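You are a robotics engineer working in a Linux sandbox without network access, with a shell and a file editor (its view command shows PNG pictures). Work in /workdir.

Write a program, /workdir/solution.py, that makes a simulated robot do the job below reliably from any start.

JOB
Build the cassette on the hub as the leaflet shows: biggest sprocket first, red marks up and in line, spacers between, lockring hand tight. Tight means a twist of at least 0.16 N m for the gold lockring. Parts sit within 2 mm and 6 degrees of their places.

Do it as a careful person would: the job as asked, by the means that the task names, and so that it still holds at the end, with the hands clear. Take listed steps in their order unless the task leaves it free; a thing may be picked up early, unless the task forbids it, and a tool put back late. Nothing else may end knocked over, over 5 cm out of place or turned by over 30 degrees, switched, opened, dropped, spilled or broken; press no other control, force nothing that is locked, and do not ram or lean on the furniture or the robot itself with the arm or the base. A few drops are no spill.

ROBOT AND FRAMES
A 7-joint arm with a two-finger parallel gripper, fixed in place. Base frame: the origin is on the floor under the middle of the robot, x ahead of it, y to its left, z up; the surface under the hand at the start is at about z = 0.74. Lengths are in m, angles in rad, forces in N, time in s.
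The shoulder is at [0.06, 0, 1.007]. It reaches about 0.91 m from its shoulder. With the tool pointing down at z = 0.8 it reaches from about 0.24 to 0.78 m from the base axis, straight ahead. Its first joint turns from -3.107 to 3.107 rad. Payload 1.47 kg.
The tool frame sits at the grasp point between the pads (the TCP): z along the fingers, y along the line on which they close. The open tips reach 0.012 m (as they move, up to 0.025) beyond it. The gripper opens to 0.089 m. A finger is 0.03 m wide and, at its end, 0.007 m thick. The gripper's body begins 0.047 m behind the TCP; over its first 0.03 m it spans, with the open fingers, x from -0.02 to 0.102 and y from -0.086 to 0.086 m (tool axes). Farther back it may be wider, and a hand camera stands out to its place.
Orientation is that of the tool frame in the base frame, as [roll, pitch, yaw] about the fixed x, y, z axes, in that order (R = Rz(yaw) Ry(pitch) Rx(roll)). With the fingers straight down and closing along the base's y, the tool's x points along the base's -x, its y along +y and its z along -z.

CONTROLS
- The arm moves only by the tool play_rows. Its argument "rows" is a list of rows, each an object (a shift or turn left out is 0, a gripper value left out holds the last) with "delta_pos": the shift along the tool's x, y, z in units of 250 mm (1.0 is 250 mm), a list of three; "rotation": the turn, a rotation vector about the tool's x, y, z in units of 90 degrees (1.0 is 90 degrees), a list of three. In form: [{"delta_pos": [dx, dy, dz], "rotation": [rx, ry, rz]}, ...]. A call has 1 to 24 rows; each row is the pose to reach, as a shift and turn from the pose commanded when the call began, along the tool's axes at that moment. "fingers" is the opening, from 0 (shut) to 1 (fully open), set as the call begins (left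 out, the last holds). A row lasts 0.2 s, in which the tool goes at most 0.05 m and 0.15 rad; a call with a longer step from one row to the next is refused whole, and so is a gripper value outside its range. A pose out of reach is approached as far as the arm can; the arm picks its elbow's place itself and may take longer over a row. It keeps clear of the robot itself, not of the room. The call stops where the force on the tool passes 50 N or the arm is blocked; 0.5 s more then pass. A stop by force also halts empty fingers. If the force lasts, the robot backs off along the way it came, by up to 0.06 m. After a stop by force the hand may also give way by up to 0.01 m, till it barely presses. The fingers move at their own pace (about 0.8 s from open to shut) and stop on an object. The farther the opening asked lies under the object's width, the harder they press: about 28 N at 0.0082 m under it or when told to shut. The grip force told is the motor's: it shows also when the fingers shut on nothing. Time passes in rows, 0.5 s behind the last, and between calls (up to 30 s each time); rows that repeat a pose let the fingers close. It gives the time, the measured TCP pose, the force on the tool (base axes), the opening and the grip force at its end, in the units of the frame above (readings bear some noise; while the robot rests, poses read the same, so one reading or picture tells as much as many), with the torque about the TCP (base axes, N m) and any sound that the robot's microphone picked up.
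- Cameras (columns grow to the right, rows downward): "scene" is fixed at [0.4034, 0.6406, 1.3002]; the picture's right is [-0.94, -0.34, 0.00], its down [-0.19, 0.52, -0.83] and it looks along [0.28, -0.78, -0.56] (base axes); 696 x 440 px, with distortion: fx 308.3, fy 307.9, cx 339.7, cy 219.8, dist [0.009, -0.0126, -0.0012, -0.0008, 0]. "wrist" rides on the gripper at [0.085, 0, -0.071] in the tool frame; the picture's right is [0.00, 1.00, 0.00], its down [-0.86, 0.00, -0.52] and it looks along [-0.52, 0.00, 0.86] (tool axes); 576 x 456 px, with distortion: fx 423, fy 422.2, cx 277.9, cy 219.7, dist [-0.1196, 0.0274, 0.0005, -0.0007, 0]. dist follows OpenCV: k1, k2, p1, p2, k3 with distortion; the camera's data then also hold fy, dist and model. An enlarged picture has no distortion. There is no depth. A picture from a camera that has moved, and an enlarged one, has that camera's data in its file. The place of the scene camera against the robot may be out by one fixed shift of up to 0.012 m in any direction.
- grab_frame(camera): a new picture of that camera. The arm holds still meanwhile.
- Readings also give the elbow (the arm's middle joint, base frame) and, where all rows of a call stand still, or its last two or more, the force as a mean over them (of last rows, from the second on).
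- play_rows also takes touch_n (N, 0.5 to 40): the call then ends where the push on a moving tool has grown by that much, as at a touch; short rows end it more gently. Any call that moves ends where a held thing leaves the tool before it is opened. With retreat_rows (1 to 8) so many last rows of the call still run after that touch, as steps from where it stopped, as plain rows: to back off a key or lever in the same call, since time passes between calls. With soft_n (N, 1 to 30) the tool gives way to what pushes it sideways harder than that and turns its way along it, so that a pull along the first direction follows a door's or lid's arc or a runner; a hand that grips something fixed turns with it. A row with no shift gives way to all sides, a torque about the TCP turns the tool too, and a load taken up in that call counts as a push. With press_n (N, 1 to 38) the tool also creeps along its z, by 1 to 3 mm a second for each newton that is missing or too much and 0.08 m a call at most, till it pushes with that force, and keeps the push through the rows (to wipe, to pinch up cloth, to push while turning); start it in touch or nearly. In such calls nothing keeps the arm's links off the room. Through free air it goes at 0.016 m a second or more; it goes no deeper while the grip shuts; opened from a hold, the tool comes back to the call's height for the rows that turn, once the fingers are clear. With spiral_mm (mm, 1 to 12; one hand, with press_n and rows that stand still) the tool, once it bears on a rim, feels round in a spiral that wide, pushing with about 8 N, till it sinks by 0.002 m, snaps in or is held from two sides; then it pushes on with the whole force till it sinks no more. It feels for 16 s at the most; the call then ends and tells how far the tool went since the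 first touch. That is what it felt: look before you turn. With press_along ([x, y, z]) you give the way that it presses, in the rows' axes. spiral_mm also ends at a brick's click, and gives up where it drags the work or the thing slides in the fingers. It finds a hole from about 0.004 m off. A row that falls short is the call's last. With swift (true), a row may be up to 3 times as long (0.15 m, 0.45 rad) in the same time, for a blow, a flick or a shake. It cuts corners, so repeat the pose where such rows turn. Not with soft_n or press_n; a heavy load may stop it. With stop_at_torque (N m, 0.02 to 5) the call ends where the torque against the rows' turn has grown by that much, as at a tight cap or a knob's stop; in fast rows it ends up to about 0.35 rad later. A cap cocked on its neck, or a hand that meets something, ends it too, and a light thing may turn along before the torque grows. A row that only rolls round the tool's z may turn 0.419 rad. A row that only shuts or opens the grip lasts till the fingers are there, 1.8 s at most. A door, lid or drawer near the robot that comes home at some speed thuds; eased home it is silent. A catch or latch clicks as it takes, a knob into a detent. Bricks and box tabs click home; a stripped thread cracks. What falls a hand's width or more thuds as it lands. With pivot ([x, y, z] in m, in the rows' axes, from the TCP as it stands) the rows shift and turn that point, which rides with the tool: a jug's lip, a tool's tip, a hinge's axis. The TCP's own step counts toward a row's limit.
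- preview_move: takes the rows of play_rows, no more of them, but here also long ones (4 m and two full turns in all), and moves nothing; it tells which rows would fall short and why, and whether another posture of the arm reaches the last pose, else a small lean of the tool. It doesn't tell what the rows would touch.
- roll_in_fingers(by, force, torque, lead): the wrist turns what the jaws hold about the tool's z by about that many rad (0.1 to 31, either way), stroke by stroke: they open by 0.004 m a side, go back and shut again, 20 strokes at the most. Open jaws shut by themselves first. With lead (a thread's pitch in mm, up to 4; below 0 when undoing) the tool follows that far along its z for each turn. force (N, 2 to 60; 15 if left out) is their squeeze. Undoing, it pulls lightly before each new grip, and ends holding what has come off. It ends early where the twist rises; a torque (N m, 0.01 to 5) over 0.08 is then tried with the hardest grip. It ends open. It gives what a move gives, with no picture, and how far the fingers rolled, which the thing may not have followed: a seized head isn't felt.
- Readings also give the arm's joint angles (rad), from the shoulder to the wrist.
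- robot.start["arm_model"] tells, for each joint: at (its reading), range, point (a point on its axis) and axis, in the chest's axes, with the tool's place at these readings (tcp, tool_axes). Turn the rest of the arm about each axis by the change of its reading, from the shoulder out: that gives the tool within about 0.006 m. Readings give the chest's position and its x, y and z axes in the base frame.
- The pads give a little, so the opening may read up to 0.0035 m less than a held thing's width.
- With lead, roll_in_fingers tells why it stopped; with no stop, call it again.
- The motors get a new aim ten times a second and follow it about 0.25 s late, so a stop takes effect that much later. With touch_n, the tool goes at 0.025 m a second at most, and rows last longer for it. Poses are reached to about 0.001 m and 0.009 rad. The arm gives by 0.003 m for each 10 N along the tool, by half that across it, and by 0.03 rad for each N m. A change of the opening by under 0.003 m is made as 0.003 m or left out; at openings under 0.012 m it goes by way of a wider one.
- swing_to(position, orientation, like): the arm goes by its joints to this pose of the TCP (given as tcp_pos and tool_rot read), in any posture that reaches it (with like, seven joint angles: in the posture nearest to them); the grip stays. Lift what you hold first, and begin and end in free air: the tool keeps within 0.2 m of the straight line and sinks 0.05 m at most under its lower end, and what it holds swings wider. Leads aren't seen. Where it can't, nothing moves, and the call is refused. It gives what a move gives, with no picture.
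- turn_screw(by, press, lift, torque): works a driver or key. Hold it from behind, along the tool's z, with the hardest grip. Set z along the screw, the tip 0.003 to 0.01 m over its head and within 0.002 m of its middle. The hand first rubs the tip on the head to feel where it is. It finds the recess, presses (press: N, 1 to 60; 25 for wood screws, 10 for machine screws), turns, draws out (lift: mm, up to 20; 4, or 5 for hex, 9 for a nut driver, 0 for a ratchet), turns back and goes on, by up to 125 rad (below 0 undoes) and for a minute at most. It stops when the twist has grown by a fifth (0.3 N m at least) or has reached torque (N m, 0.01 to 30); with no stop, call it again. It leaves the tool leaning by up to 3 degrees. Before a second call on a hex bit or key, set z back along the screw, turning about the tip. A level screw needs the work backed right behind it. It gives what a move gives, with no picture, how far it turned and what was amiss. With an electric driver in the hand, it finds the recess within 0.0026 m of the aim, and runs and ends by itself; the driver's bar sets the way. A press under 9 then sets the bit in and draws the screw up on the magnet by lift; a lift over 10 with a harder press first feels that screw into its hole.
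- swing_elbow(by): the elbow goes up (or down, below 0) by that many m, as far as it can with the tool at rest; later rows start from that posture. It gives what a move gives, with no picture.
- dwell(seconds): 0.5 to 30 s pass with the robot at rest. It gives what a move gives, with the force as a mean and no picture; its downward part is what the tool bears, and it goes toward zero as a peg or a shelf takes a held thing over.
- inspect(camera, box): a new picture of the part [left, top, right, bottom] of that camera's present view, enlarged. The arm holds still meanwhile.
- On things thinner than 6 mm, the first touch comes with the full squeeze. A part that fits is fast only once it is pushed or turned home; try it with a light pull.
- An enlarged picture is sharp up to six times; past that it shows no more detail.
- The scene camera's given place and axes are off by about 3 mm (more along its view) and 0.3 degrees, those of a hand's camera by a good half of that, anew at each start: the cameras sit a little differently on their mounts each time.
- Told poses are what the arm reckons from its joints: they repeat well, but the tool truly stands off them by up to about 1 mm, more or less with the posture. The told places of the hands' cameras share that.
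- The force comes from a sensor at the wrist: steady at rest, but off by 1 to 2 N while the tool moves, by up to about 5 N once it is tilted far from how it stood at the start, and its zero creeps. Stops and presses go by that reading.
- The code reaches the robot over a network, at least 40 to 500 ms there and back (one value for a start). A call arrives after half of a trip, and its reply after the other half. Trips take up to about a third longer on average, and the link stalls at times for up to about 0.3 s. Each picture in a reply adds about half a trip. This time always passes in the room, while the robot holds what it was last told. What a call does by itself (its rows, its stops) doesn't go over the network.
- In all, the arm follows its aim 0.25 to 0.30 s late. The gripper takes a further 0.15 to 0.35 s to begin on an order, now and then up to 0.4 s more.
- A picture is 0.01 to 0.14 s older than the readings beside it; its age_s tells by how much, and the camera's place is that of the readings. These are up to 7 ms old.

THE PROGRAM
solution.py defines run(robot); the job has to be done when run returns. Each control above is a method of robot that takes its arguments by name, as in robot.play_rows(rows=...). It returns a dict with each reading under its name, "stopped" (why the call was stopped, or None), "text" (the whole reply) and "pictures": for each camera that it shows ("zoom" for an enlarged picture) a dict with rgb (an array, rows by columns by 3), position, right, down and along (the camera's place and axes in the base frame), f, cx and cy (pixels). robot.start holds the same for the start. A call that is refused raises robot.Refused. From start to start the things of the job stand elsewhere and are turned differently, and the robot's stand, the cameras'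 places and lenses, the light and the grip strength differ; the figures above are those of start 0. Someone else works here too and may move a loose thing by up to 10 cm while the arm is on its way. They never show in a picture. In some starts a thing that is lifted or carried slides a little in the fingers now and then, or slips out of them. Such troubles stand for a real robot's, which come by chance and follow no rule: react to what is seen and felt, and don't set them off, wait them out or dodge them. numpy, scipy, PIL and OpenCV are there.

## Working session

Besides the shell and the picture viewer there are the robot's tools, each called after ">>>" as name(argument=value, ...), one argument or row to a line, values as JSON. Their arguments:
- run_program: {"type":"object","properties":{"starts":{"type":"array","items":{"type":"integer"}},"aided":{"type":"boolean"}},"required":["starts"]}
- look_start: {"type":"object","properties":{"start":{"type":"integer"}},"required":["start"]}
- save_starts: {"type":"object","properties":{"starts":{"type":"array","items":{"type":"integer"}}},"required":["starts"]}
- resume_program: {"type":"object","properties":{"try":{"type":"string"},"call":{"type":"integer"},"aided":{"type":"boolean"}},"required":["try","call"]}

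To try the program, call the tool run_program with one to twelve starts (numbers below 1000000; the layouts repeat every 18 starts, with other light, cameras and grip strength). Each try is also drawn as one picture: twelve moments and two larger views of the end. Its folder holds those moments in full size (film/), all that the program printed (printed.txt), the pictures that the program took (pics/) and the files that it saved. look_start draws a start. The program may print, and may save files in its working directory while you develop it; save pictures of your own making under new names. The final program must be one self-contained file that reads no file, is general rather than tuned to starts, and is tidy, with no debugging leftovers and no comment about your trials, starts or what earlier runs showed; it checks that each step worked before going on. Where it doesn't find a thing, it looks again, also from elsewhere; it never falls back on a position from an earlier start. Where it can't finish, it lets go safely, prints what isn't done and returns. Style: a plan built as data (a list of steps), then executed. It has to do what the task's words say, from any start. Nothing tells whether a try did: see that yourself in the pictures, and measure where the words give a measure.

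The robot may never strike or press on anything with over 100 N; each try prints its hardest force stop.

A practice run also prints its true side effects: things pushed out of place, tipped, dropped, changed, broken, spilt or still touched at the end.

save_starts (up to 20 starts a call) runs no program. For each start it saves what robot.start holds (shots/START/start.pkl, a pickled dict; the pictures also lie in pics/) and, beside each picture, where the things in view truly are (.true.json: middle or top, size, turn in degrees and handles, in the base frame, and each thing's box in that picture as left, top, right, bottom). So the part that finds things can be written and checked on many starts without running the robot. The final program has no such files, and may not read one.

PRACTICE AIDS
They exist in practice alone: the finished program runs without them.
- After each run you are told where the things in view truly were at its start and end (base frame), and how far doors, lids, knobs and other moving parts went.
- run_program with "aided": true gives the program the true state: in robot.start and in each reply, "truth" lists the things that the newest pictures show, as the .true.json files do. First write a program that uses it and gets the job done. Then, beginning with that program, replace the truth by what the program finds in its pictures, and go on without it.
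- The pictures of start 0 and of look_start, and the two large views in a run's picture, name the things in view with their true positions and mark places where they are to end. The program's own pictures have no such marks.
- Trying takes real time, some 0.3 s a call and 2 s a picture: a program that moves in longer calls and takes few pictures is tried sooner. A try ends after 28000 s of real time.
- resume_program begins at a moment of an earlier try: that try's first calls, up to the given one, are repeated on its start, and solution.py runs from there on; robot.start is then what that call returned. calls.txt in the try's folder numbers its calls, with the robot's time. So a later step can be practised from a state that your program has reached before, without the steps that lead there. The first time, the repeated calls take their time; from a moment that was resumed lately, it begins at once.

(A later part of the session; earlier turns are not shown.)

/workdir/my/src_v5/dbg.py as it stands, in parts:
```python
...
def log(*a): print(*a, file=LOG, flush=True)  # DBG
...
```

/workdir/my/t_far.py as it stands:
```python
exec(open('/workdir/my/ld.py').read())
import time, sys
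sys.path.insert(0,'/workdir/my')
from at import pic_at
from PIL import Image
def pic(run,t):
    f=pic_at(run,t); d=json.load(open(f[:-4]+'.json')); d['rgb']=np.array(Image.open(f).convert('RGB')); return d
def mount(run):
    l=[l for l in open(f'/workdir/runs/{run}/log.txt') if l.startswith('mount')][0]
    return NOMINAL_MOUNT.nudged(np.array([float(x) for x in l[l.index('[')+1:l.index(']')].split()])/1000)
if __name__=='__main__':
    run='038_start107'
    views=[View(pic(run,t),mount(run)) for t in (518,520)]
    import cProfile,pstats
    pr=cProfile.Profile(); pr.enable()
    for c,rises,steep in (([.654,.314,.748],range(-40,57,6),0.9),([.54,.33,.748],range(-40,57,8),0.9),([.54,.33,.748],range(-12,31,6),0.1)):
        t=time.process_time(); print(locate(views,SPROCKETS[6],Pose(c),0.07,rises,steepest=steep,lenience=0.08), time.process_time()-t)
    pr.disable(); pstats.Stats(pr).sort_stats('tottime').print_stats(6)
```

```bash
cd /workdir/my/src; sed -n 232,360p e_job.py
```

```text
                options[-1] += (at_hub, gap)  # DBG
        best = min(options, key=lambda option: option[0]); options = [best[:3]]  # DBG
        log('  grip: cost %.1f wrists %.0f %.0f lean %.0f gap %.1f hublean %.0f slant %.1f' % (best[0], np.degrees(wrist_angle(place.p, best[1].heading)), np.degrees(wrist_angle(self.hub.p, best[3].heading)), np.degrees(best[1].lean), best[4] * 1000, np.degrees(best[3].lean), 1000 * part.slant(place, best[1].heading)))  # DBG
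        _, tool, yaw = min(options, key=lambda option: option[0])
        return tool, yaw

    def approach(self, part, guess, stray):
        """Brings the open hand over the part and measures where it lies."""
        arm = self.arm
        self.bench.forget(part, guess)
        self.lost_at = guess.p
        arm.set_opening(part.width + 11 * MM)
        above = self.choose_grip(part, guess, stray)[0].raised(max(SPROCKETS[0].waits_at - guess.p[2], 0.0) + 0.028)
        if stray:
            arm.travel(above.at_height(max(above.p[2], TRAVEL_HEIGHT)))
            arm.move(above, step=0.005, settle=2, touch_n=4)
            show(arm, 'above')  # DBG
            view = arm.look() if part.teeth else arm.look_at(part, guess, 14 * MM)
            return (locate([view], part, guess, 12 * MM, steepest=0.1, lenience=0.0)
                    or locate([view], part, Pose(guess.p), 12 * MM, steepest=0.1, lenience=0.0) or guess)
        arm.travel(above)
        show(arm, 'above')  # DBG
        place = locate([arm.look_at(part, guess, 22 * MM)], part, guess, 25 * MM, tilt_leeway=0.01)
        self.home = place if place is not None and place.tilt < 0.1 else guess
        if place is None:
            self.bench.take_stock(STACKING_ORDER[len(self.stack):])
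            self.bench.forget(part, guess)
            self.lost_at = None if self.bench.seen[part] else guess.p
            raise Setback(f"the {part.name} isn't where it was")
        return place

    def pick_up(self, part, guess, stray):
        """Takes the part by its rim and lifts it."""
        arm, place = self.arm, self.approach(part, guess, stray)
        grip, yaw = self.choose_grip(part, place, stray, arm.aim)
        self.misses.append(grip.heading)
        over = grip.at_height(arm.aim.p[2])
        arm.move(over, grip.at_height(max(grip.p[2] + 0.012, over.p[2] - 0.016)), step=0.015, settle=2)
        empty = arm.force[2]
        arm.move(grip, step=0.003, touch_n=3)
        show(arm, 'down %.1f' % ((arm.tool.p[2] - grip.p[2]) * 1000))  # DBG
        if arm.tool.p[2] - grip.p[2] > part.bite:
            raise Setback(f"the fingers met something above the {part.name}")
        shallow = arm.tool.p[2] - grip.p[2] > 1.5 * MM or part.lies_flat(place)
        arm.set_opening(part.width - (GENTLE_SQUEEZE if shallow else FULL_SQUEEZE))
        show(arm, 'grip')  # DBG
        self.load = Load(part, arm.tool.inverse() @ place, yaw)
        self.check_load()
        arm.move(grip.raised(0.012), step=0.004, settle=3)
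        log('  weight %.2f of %.2f' % (empty - arm.force[2], part.weight))  # DBG
        if empty - arm.force[2] > part.weight + 1.0:
            arm.move(grip, step=0.003)
            self.load = None
            raise Setback(f"something else comes up with the {part.name}")
        self.misses = []
        under_stack = (part.width + SPROCKETS[0].width) / 2 + 4 * MM - level_distance(place.p, self.hub.p)
        if under_stack > 0 and place.p[2] < self.hub.p[2] - 2 * FLANGE_DEPTH:
            outward = unit((place.p - self.hub.p) * [1, 1, 0])
            arm.move(Pose(arm.aim.p + under_stack * outward + 0.02 * UP, arm.aim.R), step=0.005)

    def holds_load(self):
        arm = self.arm
        return self.load is not None and arm.squeeze > 4 and abs(arm.opening - self.load.part.width) < 3 * MM

    def check_load(self):
        if not self.holds_load():
            show(self.arm, 'LOST')  # DBG
            raise Setback(f"the {self.load.part.name} isn't in the hand")

    # ---- stacking

    def on_axis(self, height, shift=(0.0, 0.0), turn=0.0):
        """The tool pose that holds the load level on the hub's axis, its top this high over the rim."""
        return Pose(self.hub.p + self.drift + [*shift, height], turn_z(self.load.yaw + turn)) @ self.load.held.inverse()

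    def load_height(self):
        return (self.arm.tool @ self.load.held).p[2] - self.hub.p[2]

    def sighting_pose(self, tool, ray):
        """The tool shifted aside, so that the camera sees the hub along this ray."""
        camera = tool.apply(CAMERA_PLACE)
        spot = camera + ray * (self.hub.p[2] - camera[2]) / ray[2]
        return Pose(tool.p + self.hub.p - spot, tool.R)

    def held_awkwardly(self):
        """Whether the load is barely held, or so askew that the hand can't well bring it onto the hub."""
        tool, load = self.on_axis(0.03), self.load
        log('  awkward? strain %.1f lean %.0f roll %.0f overhang %.1f' % (strain(tool), np.degrees(tool.lean), np.degrees(tool.R[2, 1]), 1000 * load.part.overhang(load.held)))  # DBG
        return (strain(tool) > 15 or not -0.2 < tool.lean < 0.6 or abs(tool.R[2, 1]) > 0.2
                or load.part.overhang(load.held) < 2.4 * MM)

    def line_up(self):
        """Carries the load to the hub and holds it just over the rim, with the red marks in line."""
        arm, load = self.arm, self.load
        entry = THREAD_START if load.part is LOCKRING else load.part.thickness
        above = self.on_axis(entry + 26 * MM)
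        arm.travel(self.sighting_pose(above, above.R @ PAST_THE_LOAD))
        show(arm, 'sight')  # DBG
        self.check_load()
        self.see_hub()
        self.see_load()
        if load.part.teeth:
            load.yaw = self.hub.yaw
        if strain(self.on_axis(0.03)) > strain(above) + 15:
            raise Setback(f"the {load.part.name} has turned in the fingers")
        arm.move(self.on_axis(entry + 26 * MM), self.on_axis(entry + 15 * MM), step=0.02, settle=2)
        show(arm, 'over')  # DBG
        self.check_load()
        view = self.see_load()
        drift = None if load.part is LOCKRING else hub_drift(view, self.hub, view.tool @ load.held)
        self.drift = self.drift if drift is None else drift
        arrived = arm.park(self.on_axis(entry + 3 * MM), step=0.006)
        show(arm, 'hover')  # DBG
        log('  off axis', ((arm.tool @ load.held).p - self.hub.p - self.drift) * 1000)  # DBG
        self.check_load()
        if not arrived:
            raise Setback(f"the {load.part.name} couldn't be brought over the hub")

    def wiggle(self, force, sway, turn):
        """Presses the load down while circling it a little and turning it to and fro."""
        arm = self.arm
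        height = (arm.aim @ self.load.held).p[2] - self.hub.p[2]
        on_rim = self.load_height() > self.load.part.thickness - 1.2 * MM
        middle = -(arm.tool.p - arm.aim.p)[:2] * on_rim
        poses = [self.on_axis(height, middle + sway * turn_z(phase)[:2, 0], turn * np.sin(2 * phase))
                 for phase in np.linspace(0, 2 * np.pi, 13)[1:]]
        arm.play(poses + [self.on_axis(height)] * 2, press_n=force, press_along=(-UP @ arm.aim.R).tolist())

    def check_for_slide(self):
```

```bash
cd /workdir/my/src; cat a_geometry.py d_arm.py; cat ../final.sh ../build.sh ../sm.sh
```

```text
"""Builds the cassette on the hub: sprockets from big to small, spacers between, then the lockring."""
from collections import Counter
from dataclasses import dataclass
from functools import lru_cache
from itertools import combinations, product

import cv2
import numpy as np
from scipy.fft import fft2, ifft2, next_fast_len
from scipy.spatial.transform import Rotation

MM = 0.001
UP = np.array([0.0, 0.0, 1.0])

# the robot
SHOULDER = np.array([0.06, 0.0, 1.007])
SHORTEST_STRETCH, LONGEST_STRETCH = 0.14, 0.63
WRIST_LIMIT = 2.6
TRAVEL_HEIGHT = 0.912
ARM_GIVE = 0.3 * MM                         # per newton
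LEANS = np.radians([0, 10, 16, 22, 27])
STEEP_LEANS = np.radians([38, 49])          # to get at a part that has fallen
CAMERA_PLACE = np.array([0.0849, 0.0002, -0.0707])
CAMERA_AXES = np.array([[0.0, 1.0, 0.0], [-0.856, 0.0, -0.517], [-0.517, 0.0, 0.856]])
FINGER_COLOUR = np.array([0.368, 0.336, 0.296])     # shares of red, green and blue in average light
PAST_THE_LOAD = np.array([-0.27, 0.0, 1.0])     # a line of sight, in the tool's axes, that no held part blocks
CELL = 1.0 * MM                             # of the maps in which parts are searched for

# the bench and the parts
BENCH_HEIGHT = 0.739
BOARD_HEIGHT = 0.748
CHAIN_PITCH = 12.7 * MM
SPACER_RADII = (17.5 * MM, 20.9 * MM)
SPACER_THICKNESS = 2.36 * MM
LOCKRING_RADII = (11.7 * MM, 20.0 * MM)
FLANGE_RADIUS = 29 * MM
FLANGE_DEPTH = 35.2 * MM
THREAD_LEAD = 1.06 * MM / (2 * np.pi)       # per radian
THREAD_START = 14.5 * MM                    # the lockring's top over the hub's rim where its thread catches
THREAD_END = 8.0 * MM                       # and where it is home
TURNING_BITE = 4.6 * MM                     # how far the finger tips reach below its top while they turn it
SNUG, HAND_TIGHT = 0.16, 0.24               # N m

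# the way of working
FULL_SQUEEZE = 12 * MM                      # how far under a part's width the jaws are told to close
GENTLE_SQUEEZE = 4 * MM                     # more would pop a part out that only the very tips hold
ATTEMPTS, PATIENCE = 12, 500.0              # how often, and for how many seconds, a step is tried
WIGGLES = [(5, 0.4 * MM, 0.026), (5, 0.8 * MM, 0.04), (7, 0.9 * MM, 0.04), (8, 1.4 * MM, 0.05)]     # push, sway, turn


class Setback(Exception):
    """An attempt went wrong; the step can be tried again."""


# ---------------------------------------------------------------- geometry

def wrap(angle):
    return (angle + np.pi) % (2 * np.pi) - np.pi


def unit(v):
    return v / np.maximum(np.linalg.norm(v, axis=-1, keepdims=True), 1e-12)


def turn_z(angle):
    return Rotation.from_euler("z", angle).as_matrix()


def turn_y(angle):
    return Rotation.from_euler("y", angle).as_matrix()


def pointing_down(heading, lean=0.0):
    """Tool axes with the fingers down, their tips leaning toward the camera's side."""
    return turn_z(heading) @ turn_y(lean) @ np.diag([-1.0, 1.0, -1.0])


def azimuth(point):
    return np.arctan2(point[1] - SHOULDER[1], point[0] - SHOULDER[0])


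def wrist_angle(point, heading):
    """About what the last joint reads with the tool pointing down at this point."""
    return wrap(azimuth(point) - heading - np.pi)


def heading_for(point, wrist):
    return azimuth(point) - wrist - np.pi


def stretch(tool):
    """How far from the shoulder the wrist's centre has to be for this tool pose."""
    along = tool.R[:, 2]
    flange = tool.p - 0.247 * along - SHOULDER
    return float(np.linalg.norm(flange - 0.076 * unit(flange - (flange @ along) * along)))


def strain(tool):
    """Zero for a tool pose that the arm reaches with ease; grows quickly beyond that."""
    wrist, span = wrist_angle(tool.p, tool.heading), stretch(tool)
    return 2000 * max(SHORTEST_STRETCH - span, span - LONGEST_STRETCH, 0) + 200 * max(abs(wrist) - WRIST_LIMIT, 0)


def level_distance(a, b):
    return float(np.linalg.norm(a[:2] - b[:2]))


def ring_points(radius, z=0.0, count=36):
    angles = np.linspace(0, 2 * np.pi, count, endpoint=False)
    return np.c_[radius * np.cos(angles), radius * np.sin(angles), np.full(count, z)]


class Pose:
    """A rigid placement: position p and axes R."""

    def __init__(self, p=(0.0, 0.0, 0.0), R=None):
        self.p = np.array(p, float)
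        self.R = np.eye(3) if R is None else np.array(R, float)

    def __matmul__(self, other):
        return Pose(self.p + self.R @ other.p, self.R @ other.R)

    def inverse(self):
        return Pose(-self.R.T @ self.p, self.R.T)

    def apply(self, points):
        return points @ self.R.T + self.p

    def nudged(self, step):
        """Shifted by step[:3] and turned about its own origin by the rotation vector step[3:]."""
        return Pose(self.p + step[:3], Rotation.from_rotvec(step[3:]).as_matrix() @ self.R)

    def offset_from(self, other):
        return np.r_[self.p - other.p, Rotation.from_matrix(self.R @ other.R.T).as_rotvec()]

    def raised(self, height):
        return Pose(self.p + height * UP, self.R)

    def at_height(self, z):
        return self.raised(z - self.p[2])

    def spun(self, angle):
        return Pose(self.p, self.R @ turn_z(angle))

    @property
    def yaw(self):
        return np.arctan2(self.R[1, 0], self.R[0, 0])

    @property
    def heading(self):
        """The yaw of a tool that points down."""
        return wrap(self.yaw + np.pi)

    @property
    def lean(self):
        """The lean of a tool that points down."""
        return np.arcsin(self.R[2, 0])

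    @property
    def tilt(self):
        return np.arccos(np.clip(self.R[2, 2], -1.0, 1.0))


NOMINAL_MOUNT = Pose(CAMERA_PLACE, unit(CAMERA_AXES).T)


# ---------------------------------------------------------------- the arm

class Arm:
    """Moves the tool to poses in the base frame, keeping track of the pose last commanded."""

    def __init__(self, robot):
        self.robot = robot
        self.mount, self.balance = NOMINAL_MOUNT, 1.0
        self.note(robot.start)
        self.aim = self.tool

    def note(self, reply):
        self.tool = Pose(reply["tcp_pos"], Rotation.from_euler("xyz", reply["tool_rot"]).as_matrix())
        self.force, self.torque = np.array(reply["force"]), np.array(reply["torque"])
        self.opening, self.squeeze = reply["gripper_width"], reply["grasp_force"]
        self.joints, self.clock = reply["joint angles"], reply["clock"]
        self.reply = reply  # DBG
        dbg_note(self)  # DBG

    def play(self, poses, **options):
        """Runs through the poses, one row each; returns whether the tool got to the last."""
        rows = []
        for pose in poses:
            step = self.aim.inverse() @ pose
            rows.append({"delta_pos": (step.p / 0.25).tolist(),
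                         "rotation": (Rotation.from_matrix(step.R).as_rotvec() / (np.pi / 2)).tolist()})
        reply = self.robot.play_rows(rows=rows, **options)
        self.note(reply)
        miss = self.tool.offset_from(poses[-1])
        on_line = np.linalg.norm(miss[:2]) < 3 * MM and np.linalg.norm(miss[3:]) < 0.03
        cut_short = bool(reply["stopped"]) or "out of reach" in reply["text"]
        if "press_n" in options and not cut_short:
            self.aim = poses[-1].at_height(self.tool.p[2] - ARM_GIVE * max(self.force[2], 0.0))
        elif not cut_short:
            self.aim = poses[-1]
        elif on_line and "now the measured one" not in reply["text"]:
            self.aim = poses[-1].at_height(self.tool.p[2])
        else:
            self.aim = self.tool
        if "left the tool" in reply["text"]:
            show(self, 'SLIPPED')  # DBG
            raise Setback("it slipped out of the fingers")
        arrived = on_line and abs(miss[2]) < 4 * MM and not cut_short
        if not arrived and "press_n" not in options and "touch_n" not in options: log("   not arrived", miss * 1000, reply["stopped"])  # DBG
        return arrived

    def follow(self, poses, settle=0, **options):
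        poses = poses + poses[-1:] * settle
        return all(self.play(poses[i:i + 24], **options) for i in range(0, len(poses), 24))

    def move(self, *targets, step=0.04, settle=0, **options):
        """Goes straight to each target in turn."""
        poses, start = [], self.aim
        for target in targets:
            poses += straight_path(start, target, step)
            start = target
        return self.follow(poses, settle, **options)

    def travel(self, target):
        """Goes to a pose by way of the travel height; an arm that has wound itself up is unwound once."""
        arrived = self.follow(route(self.aim, target), settle=2)
        if not arrived or abs(self.joints[0]) > 2.6 or abs(self.joints[2]) > 1.6 or self.wrist_flipped():
            log('   unwinding', self.joints)  # DBG
            self.unwind()
            arrived = self.follow(route(self.aim, target), settle=2)
        if arrived:
            self.catch_up()
        return arrived

    def unwind(self):
        self.rise()
        self.swing(resting_pose(self.aim))

    def wrist_flipped(self):
        return abs(self.joints[4]) > 1.6 and self.joints[5] < 0.0

    def rise(self):
        """Goes up and in, to where it can swing freely. A flipped wrist swings back only with the hand held outward."""
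        rest = resting_pose(self.aim)
        if self.wrist_flipped():
            log('   unflipping', self.joints)  # DBG
            self.move(rest.nudged(np.r_[0.0, 0.0, 0.0, -1.4 * turn_z(azimuth(rest.p))[:, 1]]), settle=1)
            self.swing(rest)
        elif self.aim.p[2] < 1.0:
            self.follow(route(self.aim, rest), settle=1)

    def catch_up(self):
        """At rest in free air, corrects the commanded pose by any miss that isn't mere scatter; tells if it did."""
        miss = self.tool.offset_from(self.aim)
        off = abs(miss) > [0.55 * MM, 0.55 * MM, 0.7 * MM, 0.008, 0.008, 0.008]
        self.aim = self.aim.nudged(miss * off)
        return off.any()

    def park(self, target, step=0.01):
        """Goes to a pose in free air and corrects until the readings agree with it."""
        for _ in range(3):
            if not self.move(target, step=step, settle=1):
                return False
            if not self.catch_up():
                break
        return True

    def swing(self, target):
        """Goes by the joints to a pose high in free air; returns whether it could."""
        posture = [azimuth(target.p), 0.1, 0.0, 1.8, 0.0, 1.2, wrist_angle(target.p, target.heading)]
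        try:
            self.note(self.robot.swing_to(position=target.p.tolist(), like=[float(q) for q in posture],
                                          orientation=Rotation.from_matrix(target.R).as_euler("xyz").tolist()))
        except self.robot.Refused:
            return False
        arrived = np.linalg.norm(self.tool.p - target.p) < 3 * MM
        self.aim = target if arrived else self.tool
        return arrived

    def set_opening(self, opening):
        self.play([self.aim], fingers=float(np.clip((opening + 1 * MM) / 0.09, 0.0, 1.0)))

    def twist_about(self, point):
        """The torque on the tool about the upright axis through a point."""
        return self.torque[2] + np.cross(self.tool.p - point, self.force)[2]

    def picture(self):
        return self.robot.grab_frame(camera="wrist")["pictures"]["wrist"]

    def look(self):
        return View(self.picture(), self.mount, self.balance)

    def look_at(self, part, place, margin=10 * MM):
        """An enlarged view of where the part should be; the whole view if that place is out of sight."""
        lens = View(self.robot.start["pictures"]["wrist"], self.mount)
        lens.camera = self.tool @ self.mount
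        if not lens.contains(lens.project(place.p)):
            return self.look()
        pixels = np.clip(lens.project(place.apply(ring_points(part.width / 2 + margin))), 0, lens.size).astype(int)
        reply = self.robot.inspect(camera="wrist", box=np.r_[pixels.min(axis=0), pixels.max(axis=0)].tolist())
        return View(reply["pictures"]["zoom"], self.mount, self.balance)


def straight_path(start, end, step):
    way = end.offset_from(start)
    count = int(np.ceil(max(np.linalg.norm(way[:3]) / step, np.linalg.norm(way[3:]) / 0.14, 1e-6)))
    return [start.nudged(way * (i + 1) / count) for i in range(count)]


def level_path(start, end):
    """Tool poses along a line, with the wrist angle and the lean changing evenly."""
    first, last = (np.array([*pose.p, wrist_angle(pose.p, pose.heading), pose.lean]) for pose in (start, end))
    turn = abs(last - first)[3:].sum() + abs(wrap(azimuth(end.p) - azimuth(start.p)))
    count = int(np.ceil(max(np.linalg.norm(end.p - start.p) / 0.04, turn / 0.13, 1e-6)))
    return [Pose(at[:3], pointing_down(heading_for(at[:3], at[3]), at[4]))
            for at in np.linspace(first, last, count + 1)[1:]]


def route(start, end):
    """Tool poses up to the travel height, across, and down."""
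    over_start, over_end = (pose.at_height(max(pose.p[2], TRAVEL_HEIGHT)) for pose in (start, end))
    corners = [start, over_start, *level_path(over_start, over_end), end]
    return [pose for pair in zip(corners, corners[1:]) for pose in straight_path(*pair, 0.045)]


def resting_pose(tool):
    """A pose high over the bench, in the same direction from the shoulder and with the same heading."""
    return Pose(SHOULDER + 0.55 * turn_z(azimuth(tool.p))[:, 0], pointing_down(tool.heading))


def viewpoint(angle, radius):
    """A tool pose from which the camera surveys the bench at this azimuth and distance from the shoulder."""
    reach = min(radius, 0.56)
    outward = turn_y(-np.arctan2(radius - reach, 0.35))
    place = SHOULDER + reach * turn_z(angle)[:, 0]
    return Pose(place, turn_z(angle) @ outward @ pointing_down(-np.pi / 2, 0.26)).at_height(1.06)


def overhead(camera):
    """The tool pose that puts the camera at this place, looking straight down."""
    axes = pointing_down(heading_for(camera, 0.0), 0.54)
    return Pose(camera - axes @ CAMERA_PLACE, axes)
#!/bin/bash
cd /workdir/my/src; cat a_geometry.py b_shapes.py c_vision.py d_arm.py e_job.py | grep -v "# DBG" | python3 -c "
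import sys,re
print(re.sub(r'\n{4,}', '\n\n\n', sys.stdin.read()).rstrip())" > /workdir/solution.py; python3 -m py_compile /workdir/solution.py && echo built final $(wc -l < /workdir/solution.py)
#!/bin/bash
cd /workdir/my/src; cat a_geometry.py dbg.py b_shapes.py c_vision.py d_arm.py e_job.py $@ > /workdir/solution.py; python3 -m py_compile /workdir/solution.py && echo built
#!/bin/bash
# compact per-part summary of a run's log
python3 - "$@" <<'PY'
import re,sys
for run in sys.argv[1:]:
    print('##',run); out=''
    for l in open(f'/workdir/runs/{run}/log.txt'):
        if l.startswith('====='):
            if out: print(out)
            out=l[6:].strip().replace('put on the ','').replace('put on ','').replace('-tooth sprocket','T')[:9]+':'
        elif l.startswith('  grip: cost'): g=re.search(r'wrists (\S+) (\S+) lean (\S+) gap (\S+)',l); G=f' w{g[1]}/{g[2]} L{g[3]}'
        elif l.startswith('  weight'): out+=G+' wt'+l.split()[1]
        elif l.startswith('   locate'):
            t=[float(x) for x in re.search(r'tilt \[([^\]]*)\]',l)[1].split()]; s=float(re.search(r'share (\S+)',l)[1])
            if s>0.55 and max(map(abs,t))>3: out+=' TILT%.0f'%max(map(abs,t))
        elif l.startswith('   hub'):
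            s=float(re.search(r'share (\S+)',l)[1])
            if s<0.6: out+=' HUB%.2f'%s
        elif l.startswith('   drift'):
            d=[float(x) for x in re.search(r'side \[([^\]]*)\]',l)[1].split()]; out+=' d%.1f,%.1f'%(d[0],d[1])+('' if float(l.split()[-1])>0.42 else '?')
        elif l.startswith('  insert'):
            w=l.split(); out+=(' g'+w[3]+' >' if not out.endswith('|') and '>' not in out.split('!')[-1] else '')+' '+w[1]
        elif l.startswith('  seat:'): out+=' S'+l.split()[1]+'/'+l.split()[4]
        elif l.startswith('  lies at'): out+=' lies'+re.sub(r'\s+',' ',l[9:].split(']')[0])+']'
        elif l.startswith('   blue'): out+=' blue'+l.split()[1].strip('[]')
        elif l.startswith('TROUBLE'): out+=' !'+l[8:].strip()+'!'
        elif l.startswith('  stroke'): out+=l.strip()[:22]
        elif l.startswith('  ring at'): out+=' %.1f'%float(l.split()[2])
        elif l.startswith('   unwinding'): out+=' UNWIND'
        elif l.startswith('   not arrived'): out+=' NA'
        elif l.startswith('  held') and float(l.split()[1])>0.1: out+=' held'+l.split()[1]
        elif l.startswith('  turned') and abs(float(l.split()[3]))>0.1: out+=' (%s:%s)'%(l.split()[1],l.split()[3])
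    print(out)
PY
```

```bash
cd /workdir/my/src; cat b_shapes.py; ls ../../runs | tail -8; grep -n "11T\|11-tooth" ../../runs/064_start2037/log.txt | head
```

```text
# ---------------------------------------------------------------- shapes of the parts

class Outline:
    """Edge samples of a thing in its own frame.

    `faces` is, for an edge that shows from one side only, the direction of that side, else zero.
    """

    def __init__(self, points, tangents, faces=None):
        self.points, self.tangents = points, tangents
        self.faces = np.zeros_like(points) if faces is None else faces

    def __add__(self, other):
        return Outline(np.vstack([self.points, other.points]), np.vstack([self.tangents, other.tangents]),
                       np.vstack([self.faces, other.faces]))

    def seen_from(self, side):
        """The same edges, showing only to eyes on their right (side 1) or left (side -1)."""
        return Outline(self.points, self.tangents, side * np.cross(self.tangents, UP))

    def lowered(self, depth):
        return Outline(self.points - depth * UP, self.tangents, self.faces)

    def only(self, keep):
        return Outline(self.points[keep], self.tangents[keep], self.faces[keep])

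    def in_view(self, view, pose):
        """The edge samples that the view can show, with their pixels and edge normals there."""
        points = pose.apply(self.points)
        pixels = view.project(points)
        along = unit(view.project(points + 1e-5 * self.tangents @ pose.R.T) - pixels)
        facing = ((self.faces @ pose.R.T) * unit(view.camera.p - points)).sum(axis=1)
        keep = view.contains(pixels) & ((facing > 0.05) | ~self.faces.any(axis=1))
        return self.points[keep], pixels[keep], np.c_[along[:, 1], -along[:, 0]][keep]


def path_outline(corners, spacing):
    """Evenly spaced samples along a polyline."""
    steps = np.diff(corners, axis=0)
    ends = np.cumsum(np.linalg.norm(steps, axis=1))
    count = max(int(round(ends[-1] / spacing)), 1)
    at = (np.arange(count) + 0.5) * ends[-1] / count
    index = np.searchsorted(ends, at)
    tangents = unit(steps[index])
    return Outline(corners[index + 1] - tangents * (ends[index] - at)[:, None], tangents)


def polar_outline(angles, radii, z, spacing):
    return path_outline(np.c_[radii * np.cos(angles), radii * np.sin(angles), np.full(len(angles), z)], spacing)


def circle_outline(radius, z=0.0, spacing=0.8 * MM):
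    return polar_outline(np.linspace(0, 2 * np.pi, 181), radius, z, spacing)


def spline_outline(inner, outer, half_width, marked_half_width, z=0.0):
    """Nine splines: at the inner radius around every 40 degrees, widest at the red mark."""
    degrees = np.arange(0.0, 360.1, 0.2)
    off_middle = abs((degrees + 20) % 40 - 20)
    limit = np.where(abs(wrap(np.radians(degrees))) < np.radians(20), marked_half_width, half_width)
    return polar_outline(np.radians(degrees), np.where(off_middle < limit, inner, outer), z, 0.55 * MM)


def finger_outline():
    """Straight silhouette edges of the fully open fingers, in the tool frame."""
    lines = [((-11, 44.4, 11.0), (12, 44.4, 11.0)), ((-14.5, 44.4, 7), (-14.5, 44.4, -16)),
             ((16, 47.5, 9.3), (16, 50.5, 9.3)), ((16, 51.1, 8), (16, 51.1, -2)),
             ((16, 51.9, -7), (16, 51.9, -18))]
    pieces = [path_outline(np.array(line) * [1, side, 1] * MM, 0.7 * MM) for line in lines for side in (-1, 1)]
    return sum(pieces[1:], pieces[0])


def tip_reach(opening):
    """How far the finger tips stand beyond the TCP at this opening."""
    return np.sqrt((54.7 * MM) ** 2 - (opening / 2 - 9.4 * MM) ** 2) - 29.4 * MM


def hand_points(opening):
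    """Points on the underside of the fingers, their links and the camera, in the tool frame."""
    finger = [(0, 0), (0, 7), (10, 7), (20, 7.5), (30, 8), (40, 18), (50, 32), (59, 41), (90, 41), (15, 0), (30, 0)]
    points = [(x * MM, side * (opening / 2 + out * MM), tip_reach(opening) - up * MM)
              for up, out in finger for x in (-15, -7, 0, 7, 15) for side in (-1, 1)]
    body = [(x, -47) for x in (-20, 20, 40, 60, 80, 102)] + [(102, -70), (102, -95), (-40, -80), (-45, -120)]
    return np.array(points + [(x * MM, y * MM, z * MM) for x, z in body for y in range(-60, 61, 10)])


def clearance(points, posts):
    """The least distance from the points to upright posts, given as rows of x, y, top height and radius."""
    aside = np.linalg.norm(points[:, None, :2] - posts[:, :2], axis=2) - posts[:, 3]
    return float(np.maximum(aside, points[:, None, 2] - posts[:, 2]).min())


@dataclass(frozen=True, eq=False)
class Part:
    """A kind of part. Its origin is the middle of its top face; x points to its red mark, if any."""

    name: str
    outline: Outline        # all its edges, for measuring
    template: Outline       # its plainest edges, for searching
    least_score: float      # how well the template has to match
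    least_share: float      # how much of the outline has to match
    waits_at: float         # height of its top as it is laid out
    thickness: float = 0.0
    width: float = 0.0      # what the gripper reads on it
    bite: float = 0.0       # how far the finger tips reach below its top
    weight: float = 0.0     # N, roughly
    teeth: int = 0

    def contact(self, place, heading):
        """How far off its middle, along the heading, the jaws meet the part: they close on the nearest teeth."""
        if not self.teeth:
            return 0.0
        return -self.width / 2 * np.sin(wrap(self.teeth * (place.yaw - heading - np.pi / 2)) / self.teeth)

    def slant(self, place, heading):
        """How far below its middle one of the jaws meets a tilted part."""
        return self.width / 2 * abs(place.R[:, 2] @ turn_z(heading)[:, 1])

    def lies_flat(self, place):
        """Whether it lies so close to the bench or a board that the finger tips can't reach below it."""
        return self.thickness < self.bite and place.tilt < 0.15 and place.p[2] < BOARD_HEIGHT + 10 * MM

    def grip(self, place, heading, lean):
        """The tool pose that holds the part where it lies. A leaning hand grips near its low corner."""
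        corner, full_lean = (-13 * MM, 0.1) if self.lies_flat(place) else (-11 * MM, 0.35)
        axes, leaning = pointing_down(heading, lean), min(lean / full_lean, 1.0)
        spot = place.apply(turn_z(heading - place.yaw)[:, 0] * leaning * self.contact(place, heading))
        spot -= (self.bite + self.slant(place, heading)) * UP
        return Pose(spot - axes @ [corner * leaning, 0.0, tip_reach(self.width)], axes)

    def overhang(self, held):
        """How far the fingers' lowest corner stands below the part's top, given its pose in the tool frame."""
        corners = [(x, y * self.width / 2, tip_reach(self.width)) for x in (-15 * MM, 15 * MM) for y in (-1, 1)]
        return -held.inverse().apply(np.array(corners))[:, 2].min()


def sprocket(teeth):
    pitch_radius = CHAIN_PITCH / 2 / np.sin(np.pi / teeth)
    angles = np.linspace(0, 2 * np.pi, 100 * teeth + 1)
    phase = abs((angles * teeth / (2 * np.pi) + 0.5) % 1 - 0.5)
    height = np.interp(phase, [0, 0.062, 0.11, 0.158, 0.2, 0.24, 0.3, 0.39, 0.5],
                       [2.0, 1.97, 1.18, 0.09, -1.09, -2.01, -2.92, -3.62, -3.86]) * MM
    rim = polar_outline(angles, pitch_radius + height, 0.0, 1.0 * MM)
    bore = spline_outline(16.26 * MM, 17.45 * MM, 8.1, 13.3)
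    return Part(f"{teeth}-tooth sprocket", rim + bore, rim, 0.66, 0.6, 0.7765, thickness=1.8 * MM,
                width=2 * pitch_radius + 1.7 * MM, bite=(4.3 if teeth > 11 else 3.7) * MM, weight=0.002 * teeth ** 2,
                teeth=teeth)


def spacer():
    inner, outer = (circle_outline(r) for r in SPACER_RADII)
    walls = inner.lowered(SPACER_THICKNESS).seen_from(-1) + outer.lowered(SPACER_THICKNESS).seen_from(1)
    return Part("spacer", inner + outer + walls, inner + outer, 0.66, 0.56, 0.771, thickness=SPACER_THICKNESS,
                width=41.3 * MM, bite=5.0 * MM)


def lockring():
    inner, outer = LOCKRING_RADII
    chamfer = 0.65 * MM
    edges = (circle_outline(inner, -chamfer) + circle_outline(inner + chamfer)
             + circle_outline(outer, -chamfer) + circle_outline(outer - chamfer))
    return Part("lockring", edges, circle_outline(inner + 0.2 * MM) + circle_outline(outer), 0.7, 0.5, 0.7595,
                thickness=12 * MM, width=39.1 * MM, bite=7.0 * MM, weight=0.4)


def hub():
    """Its origin is the middle of the freehub's rim; the axle stands out above it."""
    edges = (circle_outline(5 * MM, 12 * MM) + circle_outline(7.5 * MM, 8 * MM) + circle_outline(8.5 * MM, 7 * MM)
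             + circle_outline(15.07 * MM) + spline_outline(15.52 * MM, 16.32 * MM, 12.5, 17.4)
             + spline_outline(16.02 * MM, 17.25 * MM, 9.8, 14.8, -0.9 * MM))
    template = (circle_outline(5 * MM, 12 * MM, 0.4 * MM) + circle_outline(8.5 * MM, 7 * MM, 0.7 * MM)
                + circle_outline(15.1 * MM, 0.0, 1.2 * MM) + circle_outline(FLANGE_RADIUS, -FLANGE_DEPTH, 1.5 * MM))
    return Part("hub", edges, template, 0.4, 0.5, 0.857, width=34.5 * MM)


SPROCKETS = [sprocket(teeth) for teeth in (21, 19, 17, 16, 15, 14, 13, 12, 11)]
SPACER, LOCKRING, HUB = spacer(), lockring(), hub()
STACKING_ORDER = [part for wheel in SPROCKETS for part in (SPACER, wheel)][1:] + [LOCKRING]
062_start2026
063_start2030
064_start2034
064_start2037
064_start2041
064_start2044
064_start2045
064_start2048
17:  stock 11-tooth sprocket [(0.83, array([639., 295.]), -151)]
542:===== put on the 11-tooth sprocket
547:   locate 11-tooth sprocket [638.39 294.26 777.06] yaw -150.5 tilt [0.02 0.  ] share 0.93 True shift [-0.98 -0.57  0.56] level 0.00
559:   locate 11-tooth sprocket [705.94 205.62 889.31] yaw -136.3 tilt [-1.64  3.82] share 0.94 True shift [ 1.64 -0.31  2.49] level 0.00
562:   locate 11-tooth sprocket [771.43 219.21 875.84] yaw -134.9 tilt [0.09 0.02] share 0.91 True shift [0.03 0.   0.02] level 0.00
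```

```bash
cd /workdir/my/src; sed -n 358,405p e_job.py; sed -n 540,600p ../../runs/064_start2037/log.txt | cut -c1-220
```

```text
        arm.play(poses + [self.on_axis(height)] * 2, press_n=force, press_along=(-UP @ arm.aim.R).tolist())

    def check_for_slide(self):
        """Looks whether pushing has shifted the load in the fingers."""
        load, known = self.load, self.load.held
        self.see_load()
        if np.linalg.norm(load.held.p - known.p) > 1.8 * MM:
            raise Setback(f"the {load.part.name} has slid in the fingers")
        load.held = known

    def push_home(self, seat):
        """Slides the load down the hub, till it or the finger tips are at the stack.

        If that takes it well onto the splines, it stops a little short: a finger tip that meets a tooth can jolt.
        """
        arm, part = self.arm, self.load.part
        sprockets = [top for other, top in self.stack if other.teeth]
        goal = max(seat, sprockets[-1] + part.overhang(self.load.held)) if sprockets else seat
        end = goal + (1.3 if goal < -2 * MM else -3) * MM
        for _ in range(3):
            if arm.move(self.on_axis(end), step=0.002, touch_n=5) or self.load_height() > -2 * MM:
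                break
        efforts = list(WIGGLES)
        while True:
            show(arm, f'insert {self.load_height() * 1000:.1f} goal {goal * 1000:.1f} seat {seat * 1000:.1f}')  # DBG
            self.check_load()
            before = self.load_height()
            if before < max(goal, end) + 1.2 * MM:
                return
            if part is SPACER and before < 0.0 and len(efforts) < len(WIGGLES):
                return
            if not efforts:
                raise Setback(f"the {part.name} doesn't go down the hub")
            if len(efforts) == len(WIGGLES) - 1 and before > 0.0:
                self.check_for_slide()
            log('   wiggle', efforts[0])  # DBG
            self.wiggle(*efforts[0])
            if self.load_height() > before - 1.5 * MM:
                efforts.pop(0)

    def release(self):
        """Eases the push and lets go."""
        arm, part = self.arm, self.load.part
        arm.move(arm.aim.at_height(max(arm.aim.p[2], arm.tool.p[2])))
        self.lost_at, self.load = (arm.tool @ self.load.held).p, None
        arm.set_opening(part.width + 7 * MM)

    def is_seated(self, part, seat):
   locate spacer [771.53 219.85 856.1 ] yaw -135.0 tilt [-0.56 -0.02] share 0.77 True shift [-0.55 -0.22 -2.86] level 0.00
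  lies at [-0.55 -0.22 -2.86] seat -1.9
===== put on the 11-tooth sprocket
   note: ['mean force: [-0.19, -0.74, -0.19]']
  grip: cost 3.3 wrists 31 5 lean 16 gap 20.6 hublean 16 slant 0.0
   note: ['mean force: [-0.06, -0.56, -0.49]']
  above t 637.3 p [643.5 295.1 826. ] err [-0.47  0.    0.21 -5.48 -1.36 -0.15] F [-0.5, -0.8, -0.1] T [0.11, -0.08, 0.01] w 0.0576 g 0.1 q [-0.27  0.61]
   locate 11-tooth sprocket [638.39 294.26 777.06] yaw -150.5 tilt [0.02 0.  ] share 0.93 True shift [-0.98 -0.57  0.56] level 0.00
  grip: cost 3.3 wrists 30 5 lean 16 gap 21.1 hublean 16 slant 0.0
   note: ['mean force: [-0.22, -0.7, -0.22]']
  down 0.1 t 642.4 p [642.6 293.3 798.4] err [-0.4  -0.7   0.05 -5.47 -1.44 -3.71] F [-0.5, -0.9, 0.0] T [0.12, -0.09, 0.02] w 0.0576 g 0.1 q [-0.26  0.59]
   note: ['mean force: [-0.46, -0.71, 0.17]']
  grip t 644.1 p [642.6 293.4 798.8] err [-0.4  -0.6   0.45 -3.55 -1.55 -3.15] F [-0.5, -0.7, 0.4] T [0.14, -0.08, 0.02] w 0.0468 g 27.5 q [-0.26  0.59]
   note: ['mean force: [-0.38, -0.73, -0.46]']
  weight 0.30 of 0.24
  awkward? strain 0.0 lean 16 roll 0 overhang 5.1
   note: ['mean force: [-0.4, -0.7, -0.29]']
  sight t 649.5 p [708.4 206.4 908.5] err [-0.35 -0.32  0.01  3.52 -2.01 -0.22] F [-0.3, -0.8, -0.5] T [0.12, -0.08, 0.01] w 0.0468 g 26.9 q [-0.2   0.04]
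   hub [771.96 220.1  858.81] yaw -135.0 tilt [0.01 0.  ] share 0.91 moved [ 0.18  0.11 -0.14]
   locate 11-tooth sprocket [705.94 205.62 889.31] yaw -136.3 tilt [-1.64  3.82] share 0.94 True shift [ 1.64 -0.31  2.49] level 0.00
   note: ['mean force: [-0.28, -0.73, -0.45]']
  over t 653.5 p [774.6 218.9 895.1] err [-0.59 -0.37  0.32  0.05  2.06 -0.07] F [-0.2, -0.7, -0.3] T [0.1, -0.05, 0.0] w 0.0468 g 27.5 q [-0.13 -0.02]
   locate 11-tooth sprocket [771.43 219.21 875.84] yaw -134.9 tilt [0.09 0.02] share 0.91 True shift [0.03 0.   0.02] level 0.00
   drift [-0.03 -0.2   0.01] side [ 0.04 -0.18 -0.  ] share 0.78
  hover t 656.6 p [775.  218.8 882.9] err [-0.17 -0.44  0.15 -0.49  0.47  0.43] F [-0.3, -1.0, 0.1] T [0.12, -0.07, 0.01] w 0.0468 g 27.6 q [-0.12 -0.03]
  off axis [-0.18 -0.45  4.95]
  insert 1.8 goal 4.8 seat -0.1 t 657.9 p [775.3 217.4 879.7] err [ 0.13 -1.84 -0.05 -2.38  0.06 -0.1 ] F [0.3, -2.4, 0.9] T [0.04, -0.07, 0.0] w 0.0468 g 27.3 q [-0.13 -0.03]
   note: ['mean force: [0.44, -3.25, 0.31]']
   note: ['mean force: [-0.27, -1.45, -0.07]']
   note: ['mean force: [-0.41, -0.83, -0.26]']
   hub [771.96 220.05 859.25] yaw -134.9 tilt [0.01 0.  ] share 0.56 moved [-0.   -0.05  0.44]
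  seat: 0.51 over, share 0.70 [-0.33 -1.46  4.16]
===== put on the lockring
   note: ['mean force: [-0.11, -0.88, -0.26]']
  grip: cost 3.4 wrists 18 -3 lean 16 gap 9.4 hublean 16 slant 0.0
   note: ['mean force: [0.05, -0.77, -0.56]']
  above t 669.5 p [771.8  99.1 823.3] err [-0.28 -0.29 -0.03 -0.86 -1.62  1.37] F [-0.2, -0.6, -0.3] T [0.09, -0.04, 0.01] w 0.0508 g 0.0 q [-0.26  0.27]
   locate lockring [769.66 100.52 761.37] yaw -0.0 tilt [-0.11 -0.07] share 0.83 True shift [-0.72  0.83  1.87] level 0.00
  grip: cost 3.5 wrists 18 -3 lean 16 gap 8.8 hublean 16 slant 0.0
   note: ['mean force: [-0.21, -0.89, -0.28]']
  down 0.3 t 675.6 p [771.7  99.7 780.5] err [ 0.34 -0.52  0.34 -0.86 -1.62  1.37] F [-0.2, -1.0, -0.3] T [0.13, -0.04, 0.02] w 0.0508 g 0.1 q [-0.25  0.27]
   note: ['mean force: [-0.18, -0.71, -0.14]']
  grip t 677.3 p [771.6  99.7 780.4] err [ 0.24 -0.52  0.24 -0.86 -1.62  1.37] F [-0.2, -0.7, -0.1] T [0.09, -0.06, 0.01] w 0.0392 g 27.8 q [-0.25  0.27]
   note: ['mean force: [-0.29, -0.84, -0.58]']
  weight 0.20 of 0.40
  awkward? strain 0.0 lean 16 roll 0 overhang 8.6
   note: ['mean force: [-0.11, -0.96, -0.49]']
  sight t 682.7 p [711.3 198.5 918.7] err [ 0.01  0.23  0.36 -2.11  1.77  0.58] F [-0.1, -0.9, -0.4] T [0.13, -0.03, 0.0] w 0.0392 g 27.7 q [-0.14 -0.13]
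   hub [771.73 219.95 858.85] yaw -135.0 tilt [0.01 0.01] share 0.75 moved [-0.23 -0.15  0.04]
   locate lockring [708.99 196.91 899.45] yaw 30.1 tilt [-0.01  0.36] share 0.85 True shift [-0.21 -0.87  0.09] level 0.00
   note: ['mean force: [-0.09, -0.85, -0.52]']
  over t 686.6 p [773.9 220.5 907.3] err [-0.24 -0.36  0.01 -2.07 -5.22  1.11] F [-0.2, -0.9, -0.5] T [0.12, -0.04, 0.01] w 0.0392 g 27.9 q [-0.13 -0.11]
   locate lockring [772.2  219.32 888.31] yaw 30.1 tilt [-0.27  0.24] share 0.83 True shift [-0.01 -0.   -0.01] level 0.00
  hover t 689.5 p [774.2 220.8 894.9] err [ 0.04 -0.04 -0.41  4.97 -0.59  0.93] F [0.0, -0.2, -0.8] T [0.15, -0.04, 0.0] w 0.0392 g 28.0 q [-0.12 -0.12]
  off axis [ 0.05  0.05 17.09]
   note: ["stopped in row 4: the force on the tool changed by as much as was asked; the commanded pose now lies on the row's line, as far along as the tool got"]
  insert 15.5 goal 14.5 seat 14.5 t 691.4 p [774.2 221.1 893.3] err [ 0.04  0.26  0.    3.16 -1.25  0.37] F [-0.2, -0.2, 0.2] T [0.14, -0.04, 0.02] w 0.0392 g 28.0 q [-0.12 -0.12]
   note: ['mean force: [-0.14, -0.35, -0.01]']
   note: ['mean force: [-0.25, -0.83, -0.24]']
   note: ['mean force: [-0.15, -1.1, -0.32]']
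   hub [771.98 220.12 858.77] yaw -135.1 tilt [-0. -0.] share 0.37 moved [ 0.25  0.17 -0.08]
```

```bash
cd /workdir/runs; python3 - <<'PY'
import glob,re
import numpy as np
rows={}
for f in sorted(glob.glob('0[4-6]*/log.txt')):
    step=None
    for l in open(f):
        if l.startswith('====='): step=l[6:].strip(); first=True; cur=None
        elif l.startswith('  insert') and step:
            w=l.split()
            if first or cur is None: cur=[f.split('/')[0],float(w[3]),[]]; rows.setdefault(step,[]).append(cur); first=False
            cur[2].append(float(w[1]))
        elif l.startswith('  seat:') and cur is not None: cur.append(l.strip())
        elif l.startswith('TROUBLE'): 
            if cur is not None: cur.append(l.strip())
            cur=None
for s in ['put on the 12-tooth sprocket','put on spacer 8','put on the 11-tooth sprocket']:
    print(s, np.round(sorted(r[1] for r in rows[s]),1))
for r in rows['put on the 11-tooth sprocket']: print(r)
PY
```

```text
put on the 12-tooth sprocket [-4.3 -4.3 -4.3 -4.2 -3.9 -3.8 -3.7 -3.6 -3.6 -3.4 -3.4 -3.  -2.5 -2.5
 -2.3 -2.3 -2.2 -2.1  1.3  2. ]
put on spacer 8 [0.8 0.8 0.8 0.9 1.2 1.2 1.7 1.8 1.8 1.9 2.  2.4 2.6 2.7 2.7 2.8 2.9 3.
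 3.1 3.5]
put on the 11-tooth sprocket [-0.1 -0.1 -0.1 -0.1 -0.1 -0.1 -0.   0.6  0.6  0.6  0.8  0.8  1.1  1.2
  1.3  1.5  4.8  4.9]
['047_start8', 4.9, [2.1], 'seat: 0.26 over, share 0.87 [ 0.04 -0.03 -3.46]']
['051_start2019', 0.8, [0.6], 'seat: -0.28 over, share 0.85 [-0.46 -0.19 -3.15]']
['051_start2020', -0.1, [-0.2], 'seat: -0.10 over, share 0.84 [0.31 0.26 0.6 ]']
['051_start2026', 0.8, [0.4], 'seat: -0.33 over, share 0.91 [-0.18  0.26 -6.15]']
['052_start2020', 0.6, [0.7], 'seat: 0.90 over, share 0.78 [-0.09 -0.25 -0.65]']
['052_start2023', 1.3, [1.0], 'seat: -1.22 over, share 0.83 [-0.05  0.03 -4.91]']
['052_start2028', -0.1, [0.2], 'seat: 0.08 over, share 0.87 [-0.08  0.45  0.6 ]']
['052_start2029', 1.2, [0.2], 'seat: 0.04 over, share 0.85 [ 0.25  0.19 -5.57]']
['052_start2030', 1.5, [1.1], 'seat: -0.08 over, share 0.91 [-0.3  -0.1  -3.41]']
['052_start2031', 1.1, [0.3], 'seat: 0.72 over, share 0.75 [ 0.44  0.08 -6.98]']
['052_start2032', -0.1, [-0.3], 'seat: 0.06 over, share 0.87 [0.21 0.36 2.34]']
['052_start2033', -0.1, [0.2], 'seat: -0.43 over, share 0.88 [ 0.14 -0.09 -7.15]']
['064_start2034', -0.1, [-0.2], 'seat: -0.80 over, share 0.82 [0.2  0.13 5.98]']
['064_start2037', 4.8, [1.8], 'seat: 0.51 over, share 0.70 [-0.33 -1.46  4.16]']
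['064_start2041', -0.0, [-0.2], 'seat: 0.39 over, share 0.83 [0.3  0.51 4.13]']
['064_start2044', -0.1, [-0.0], 'seat: -0.26 over, share 0.85 [ 0.15  0.39 -0.14]']
['064_start2045', 0.6, [0.4], 'seat: 0.14 over, share 0.86 [0.35 0.31 7.  ]']
['064_start2048', 0.6, [0.3], 'seat: -0.31 over, share 0.86 [-0.26 -0.26 -3.15]']
```

```bash
cd /workdir/my; cat t_lr.py; cat t_seat.py; ls ../runs/064_start2037/pics | tail -50 | tr '\n' ' '; ls -d ../runs/0[3-6]* | tr '\n' ' ' | sed 's#../runs/##g'
```

```text
__name__='x'
exec(open('/workdir/my/t_far.py').read())
def load(f):
    d=json.load(open(f[:-4]+'.json')); d['rgb']=np.array(Image.open(f).convert('RGB')); return d
def cal(run):
    P=[load(f) for f in sorted(glob.glob(f'/workdir/runs/{run}/pics/*_wrist.png'))[1:4]]
    return calibrate_mount(P), colour_balance(P[0])
import glob,re,numpy as np
R=[]
for f in sorted(glob.glob('/workdir/runs/0[3-6]*/log.txt')):
    if not any(k in f for k in ('038','051','052','064')): continue
    step=''
    for l in open(f):
        if l.startswith('====='): step=l[13:25]
        if l.startswith('   hub'): hs=float(re.search(r'share ([\d.]+)',l)[1])
        m=re.search(r'seat: ([-\d.]+) over, share ([\d.]+) \[(.*)\]',l)
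        if m and float(m[2])>0.37:
            v=[float(x) for x in m[3].split()]
            R.append((round(float(np.hypot(*v[:2])),2),float(m[1]),float(m[2]),hs,f.split('/')[3],step))
R.sort(reverse=True); print(len(R)); print(*R[:10],sep='\n'); print('11T'); print(*[r[:5] for r in R if '11' in r[5]],sep='\n')
384_zoom.json 384_zoom.png 390_zoom.json 390_zoom.png 391_zoom.json 391_zoom.png 393_zoom.json 393_zoom.png 399_wrist.json 399_wrist.png 403_zoom.json 403_zoom.png 409_zoom.json 409_zoom.png 410_zoom.json 410_zoom.png 412_zoom.json 412_zoom.png 418_zoom.json 418_zoom.png 422_zoom.json 422_zoom.png 428_zoom.json 428_zoom.png 436_zoom.json 436_zoom.png 445_zoom.json 445_zoom.png 451_zoom.json 451_zoom.png 460_zoom.json 460_zoom.png 466_zoom.json 466_zoom.png 472_zoom.json 472_zoom.png 479_zoom.json 479_zoom.png 486_zoom.json 486_zoom.png 494_zoom.json 494_zoom.png 503_zoom.json 503_zoom.png 511_zoom.json 511_zoom.png 517_zoom.json 517_zoom.png 526_zoom.json 526_zoom.png 030_start10 030_start13 030_start14 031_start10 032_start10 033_start10 034_start10 035_start10 036_start10 037_start14 037_start15 037_start16 037_start17 038_start100 038_start101 038_start102 038_start103 038_start105 038_start106 038_start107 038_start111 039_start10 040_start107 041_start107 042_start107 043_start0 043_start14 043_start3 043_start8 044_start3 045_start3 046_start3 047_start0 047_start3 047_start8 048_start2016 048_start2017 048_start2018 048_start2019 048_start2020 048_start2021 048_start2022 048_start2023 048_start2024 048_start2025 048_start2026 048_start2027 050_start2020 051_start2019 051_start2020 051_start2023 051_start2026 052_start2020 052_start2023 052_start2028 052_start2029 052_start2030 052_start2031 052_start2032 052_start2033 053_start2030 054_start2030 055_start2030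 056_start2030 057_start2019 058_start2026 059_start2026 060_start2026 061_start2026 062_start2026 063_start2030 064_start2034 064_start2037 064_start2041 064_start2044 064_start2045 064_start2048 
```

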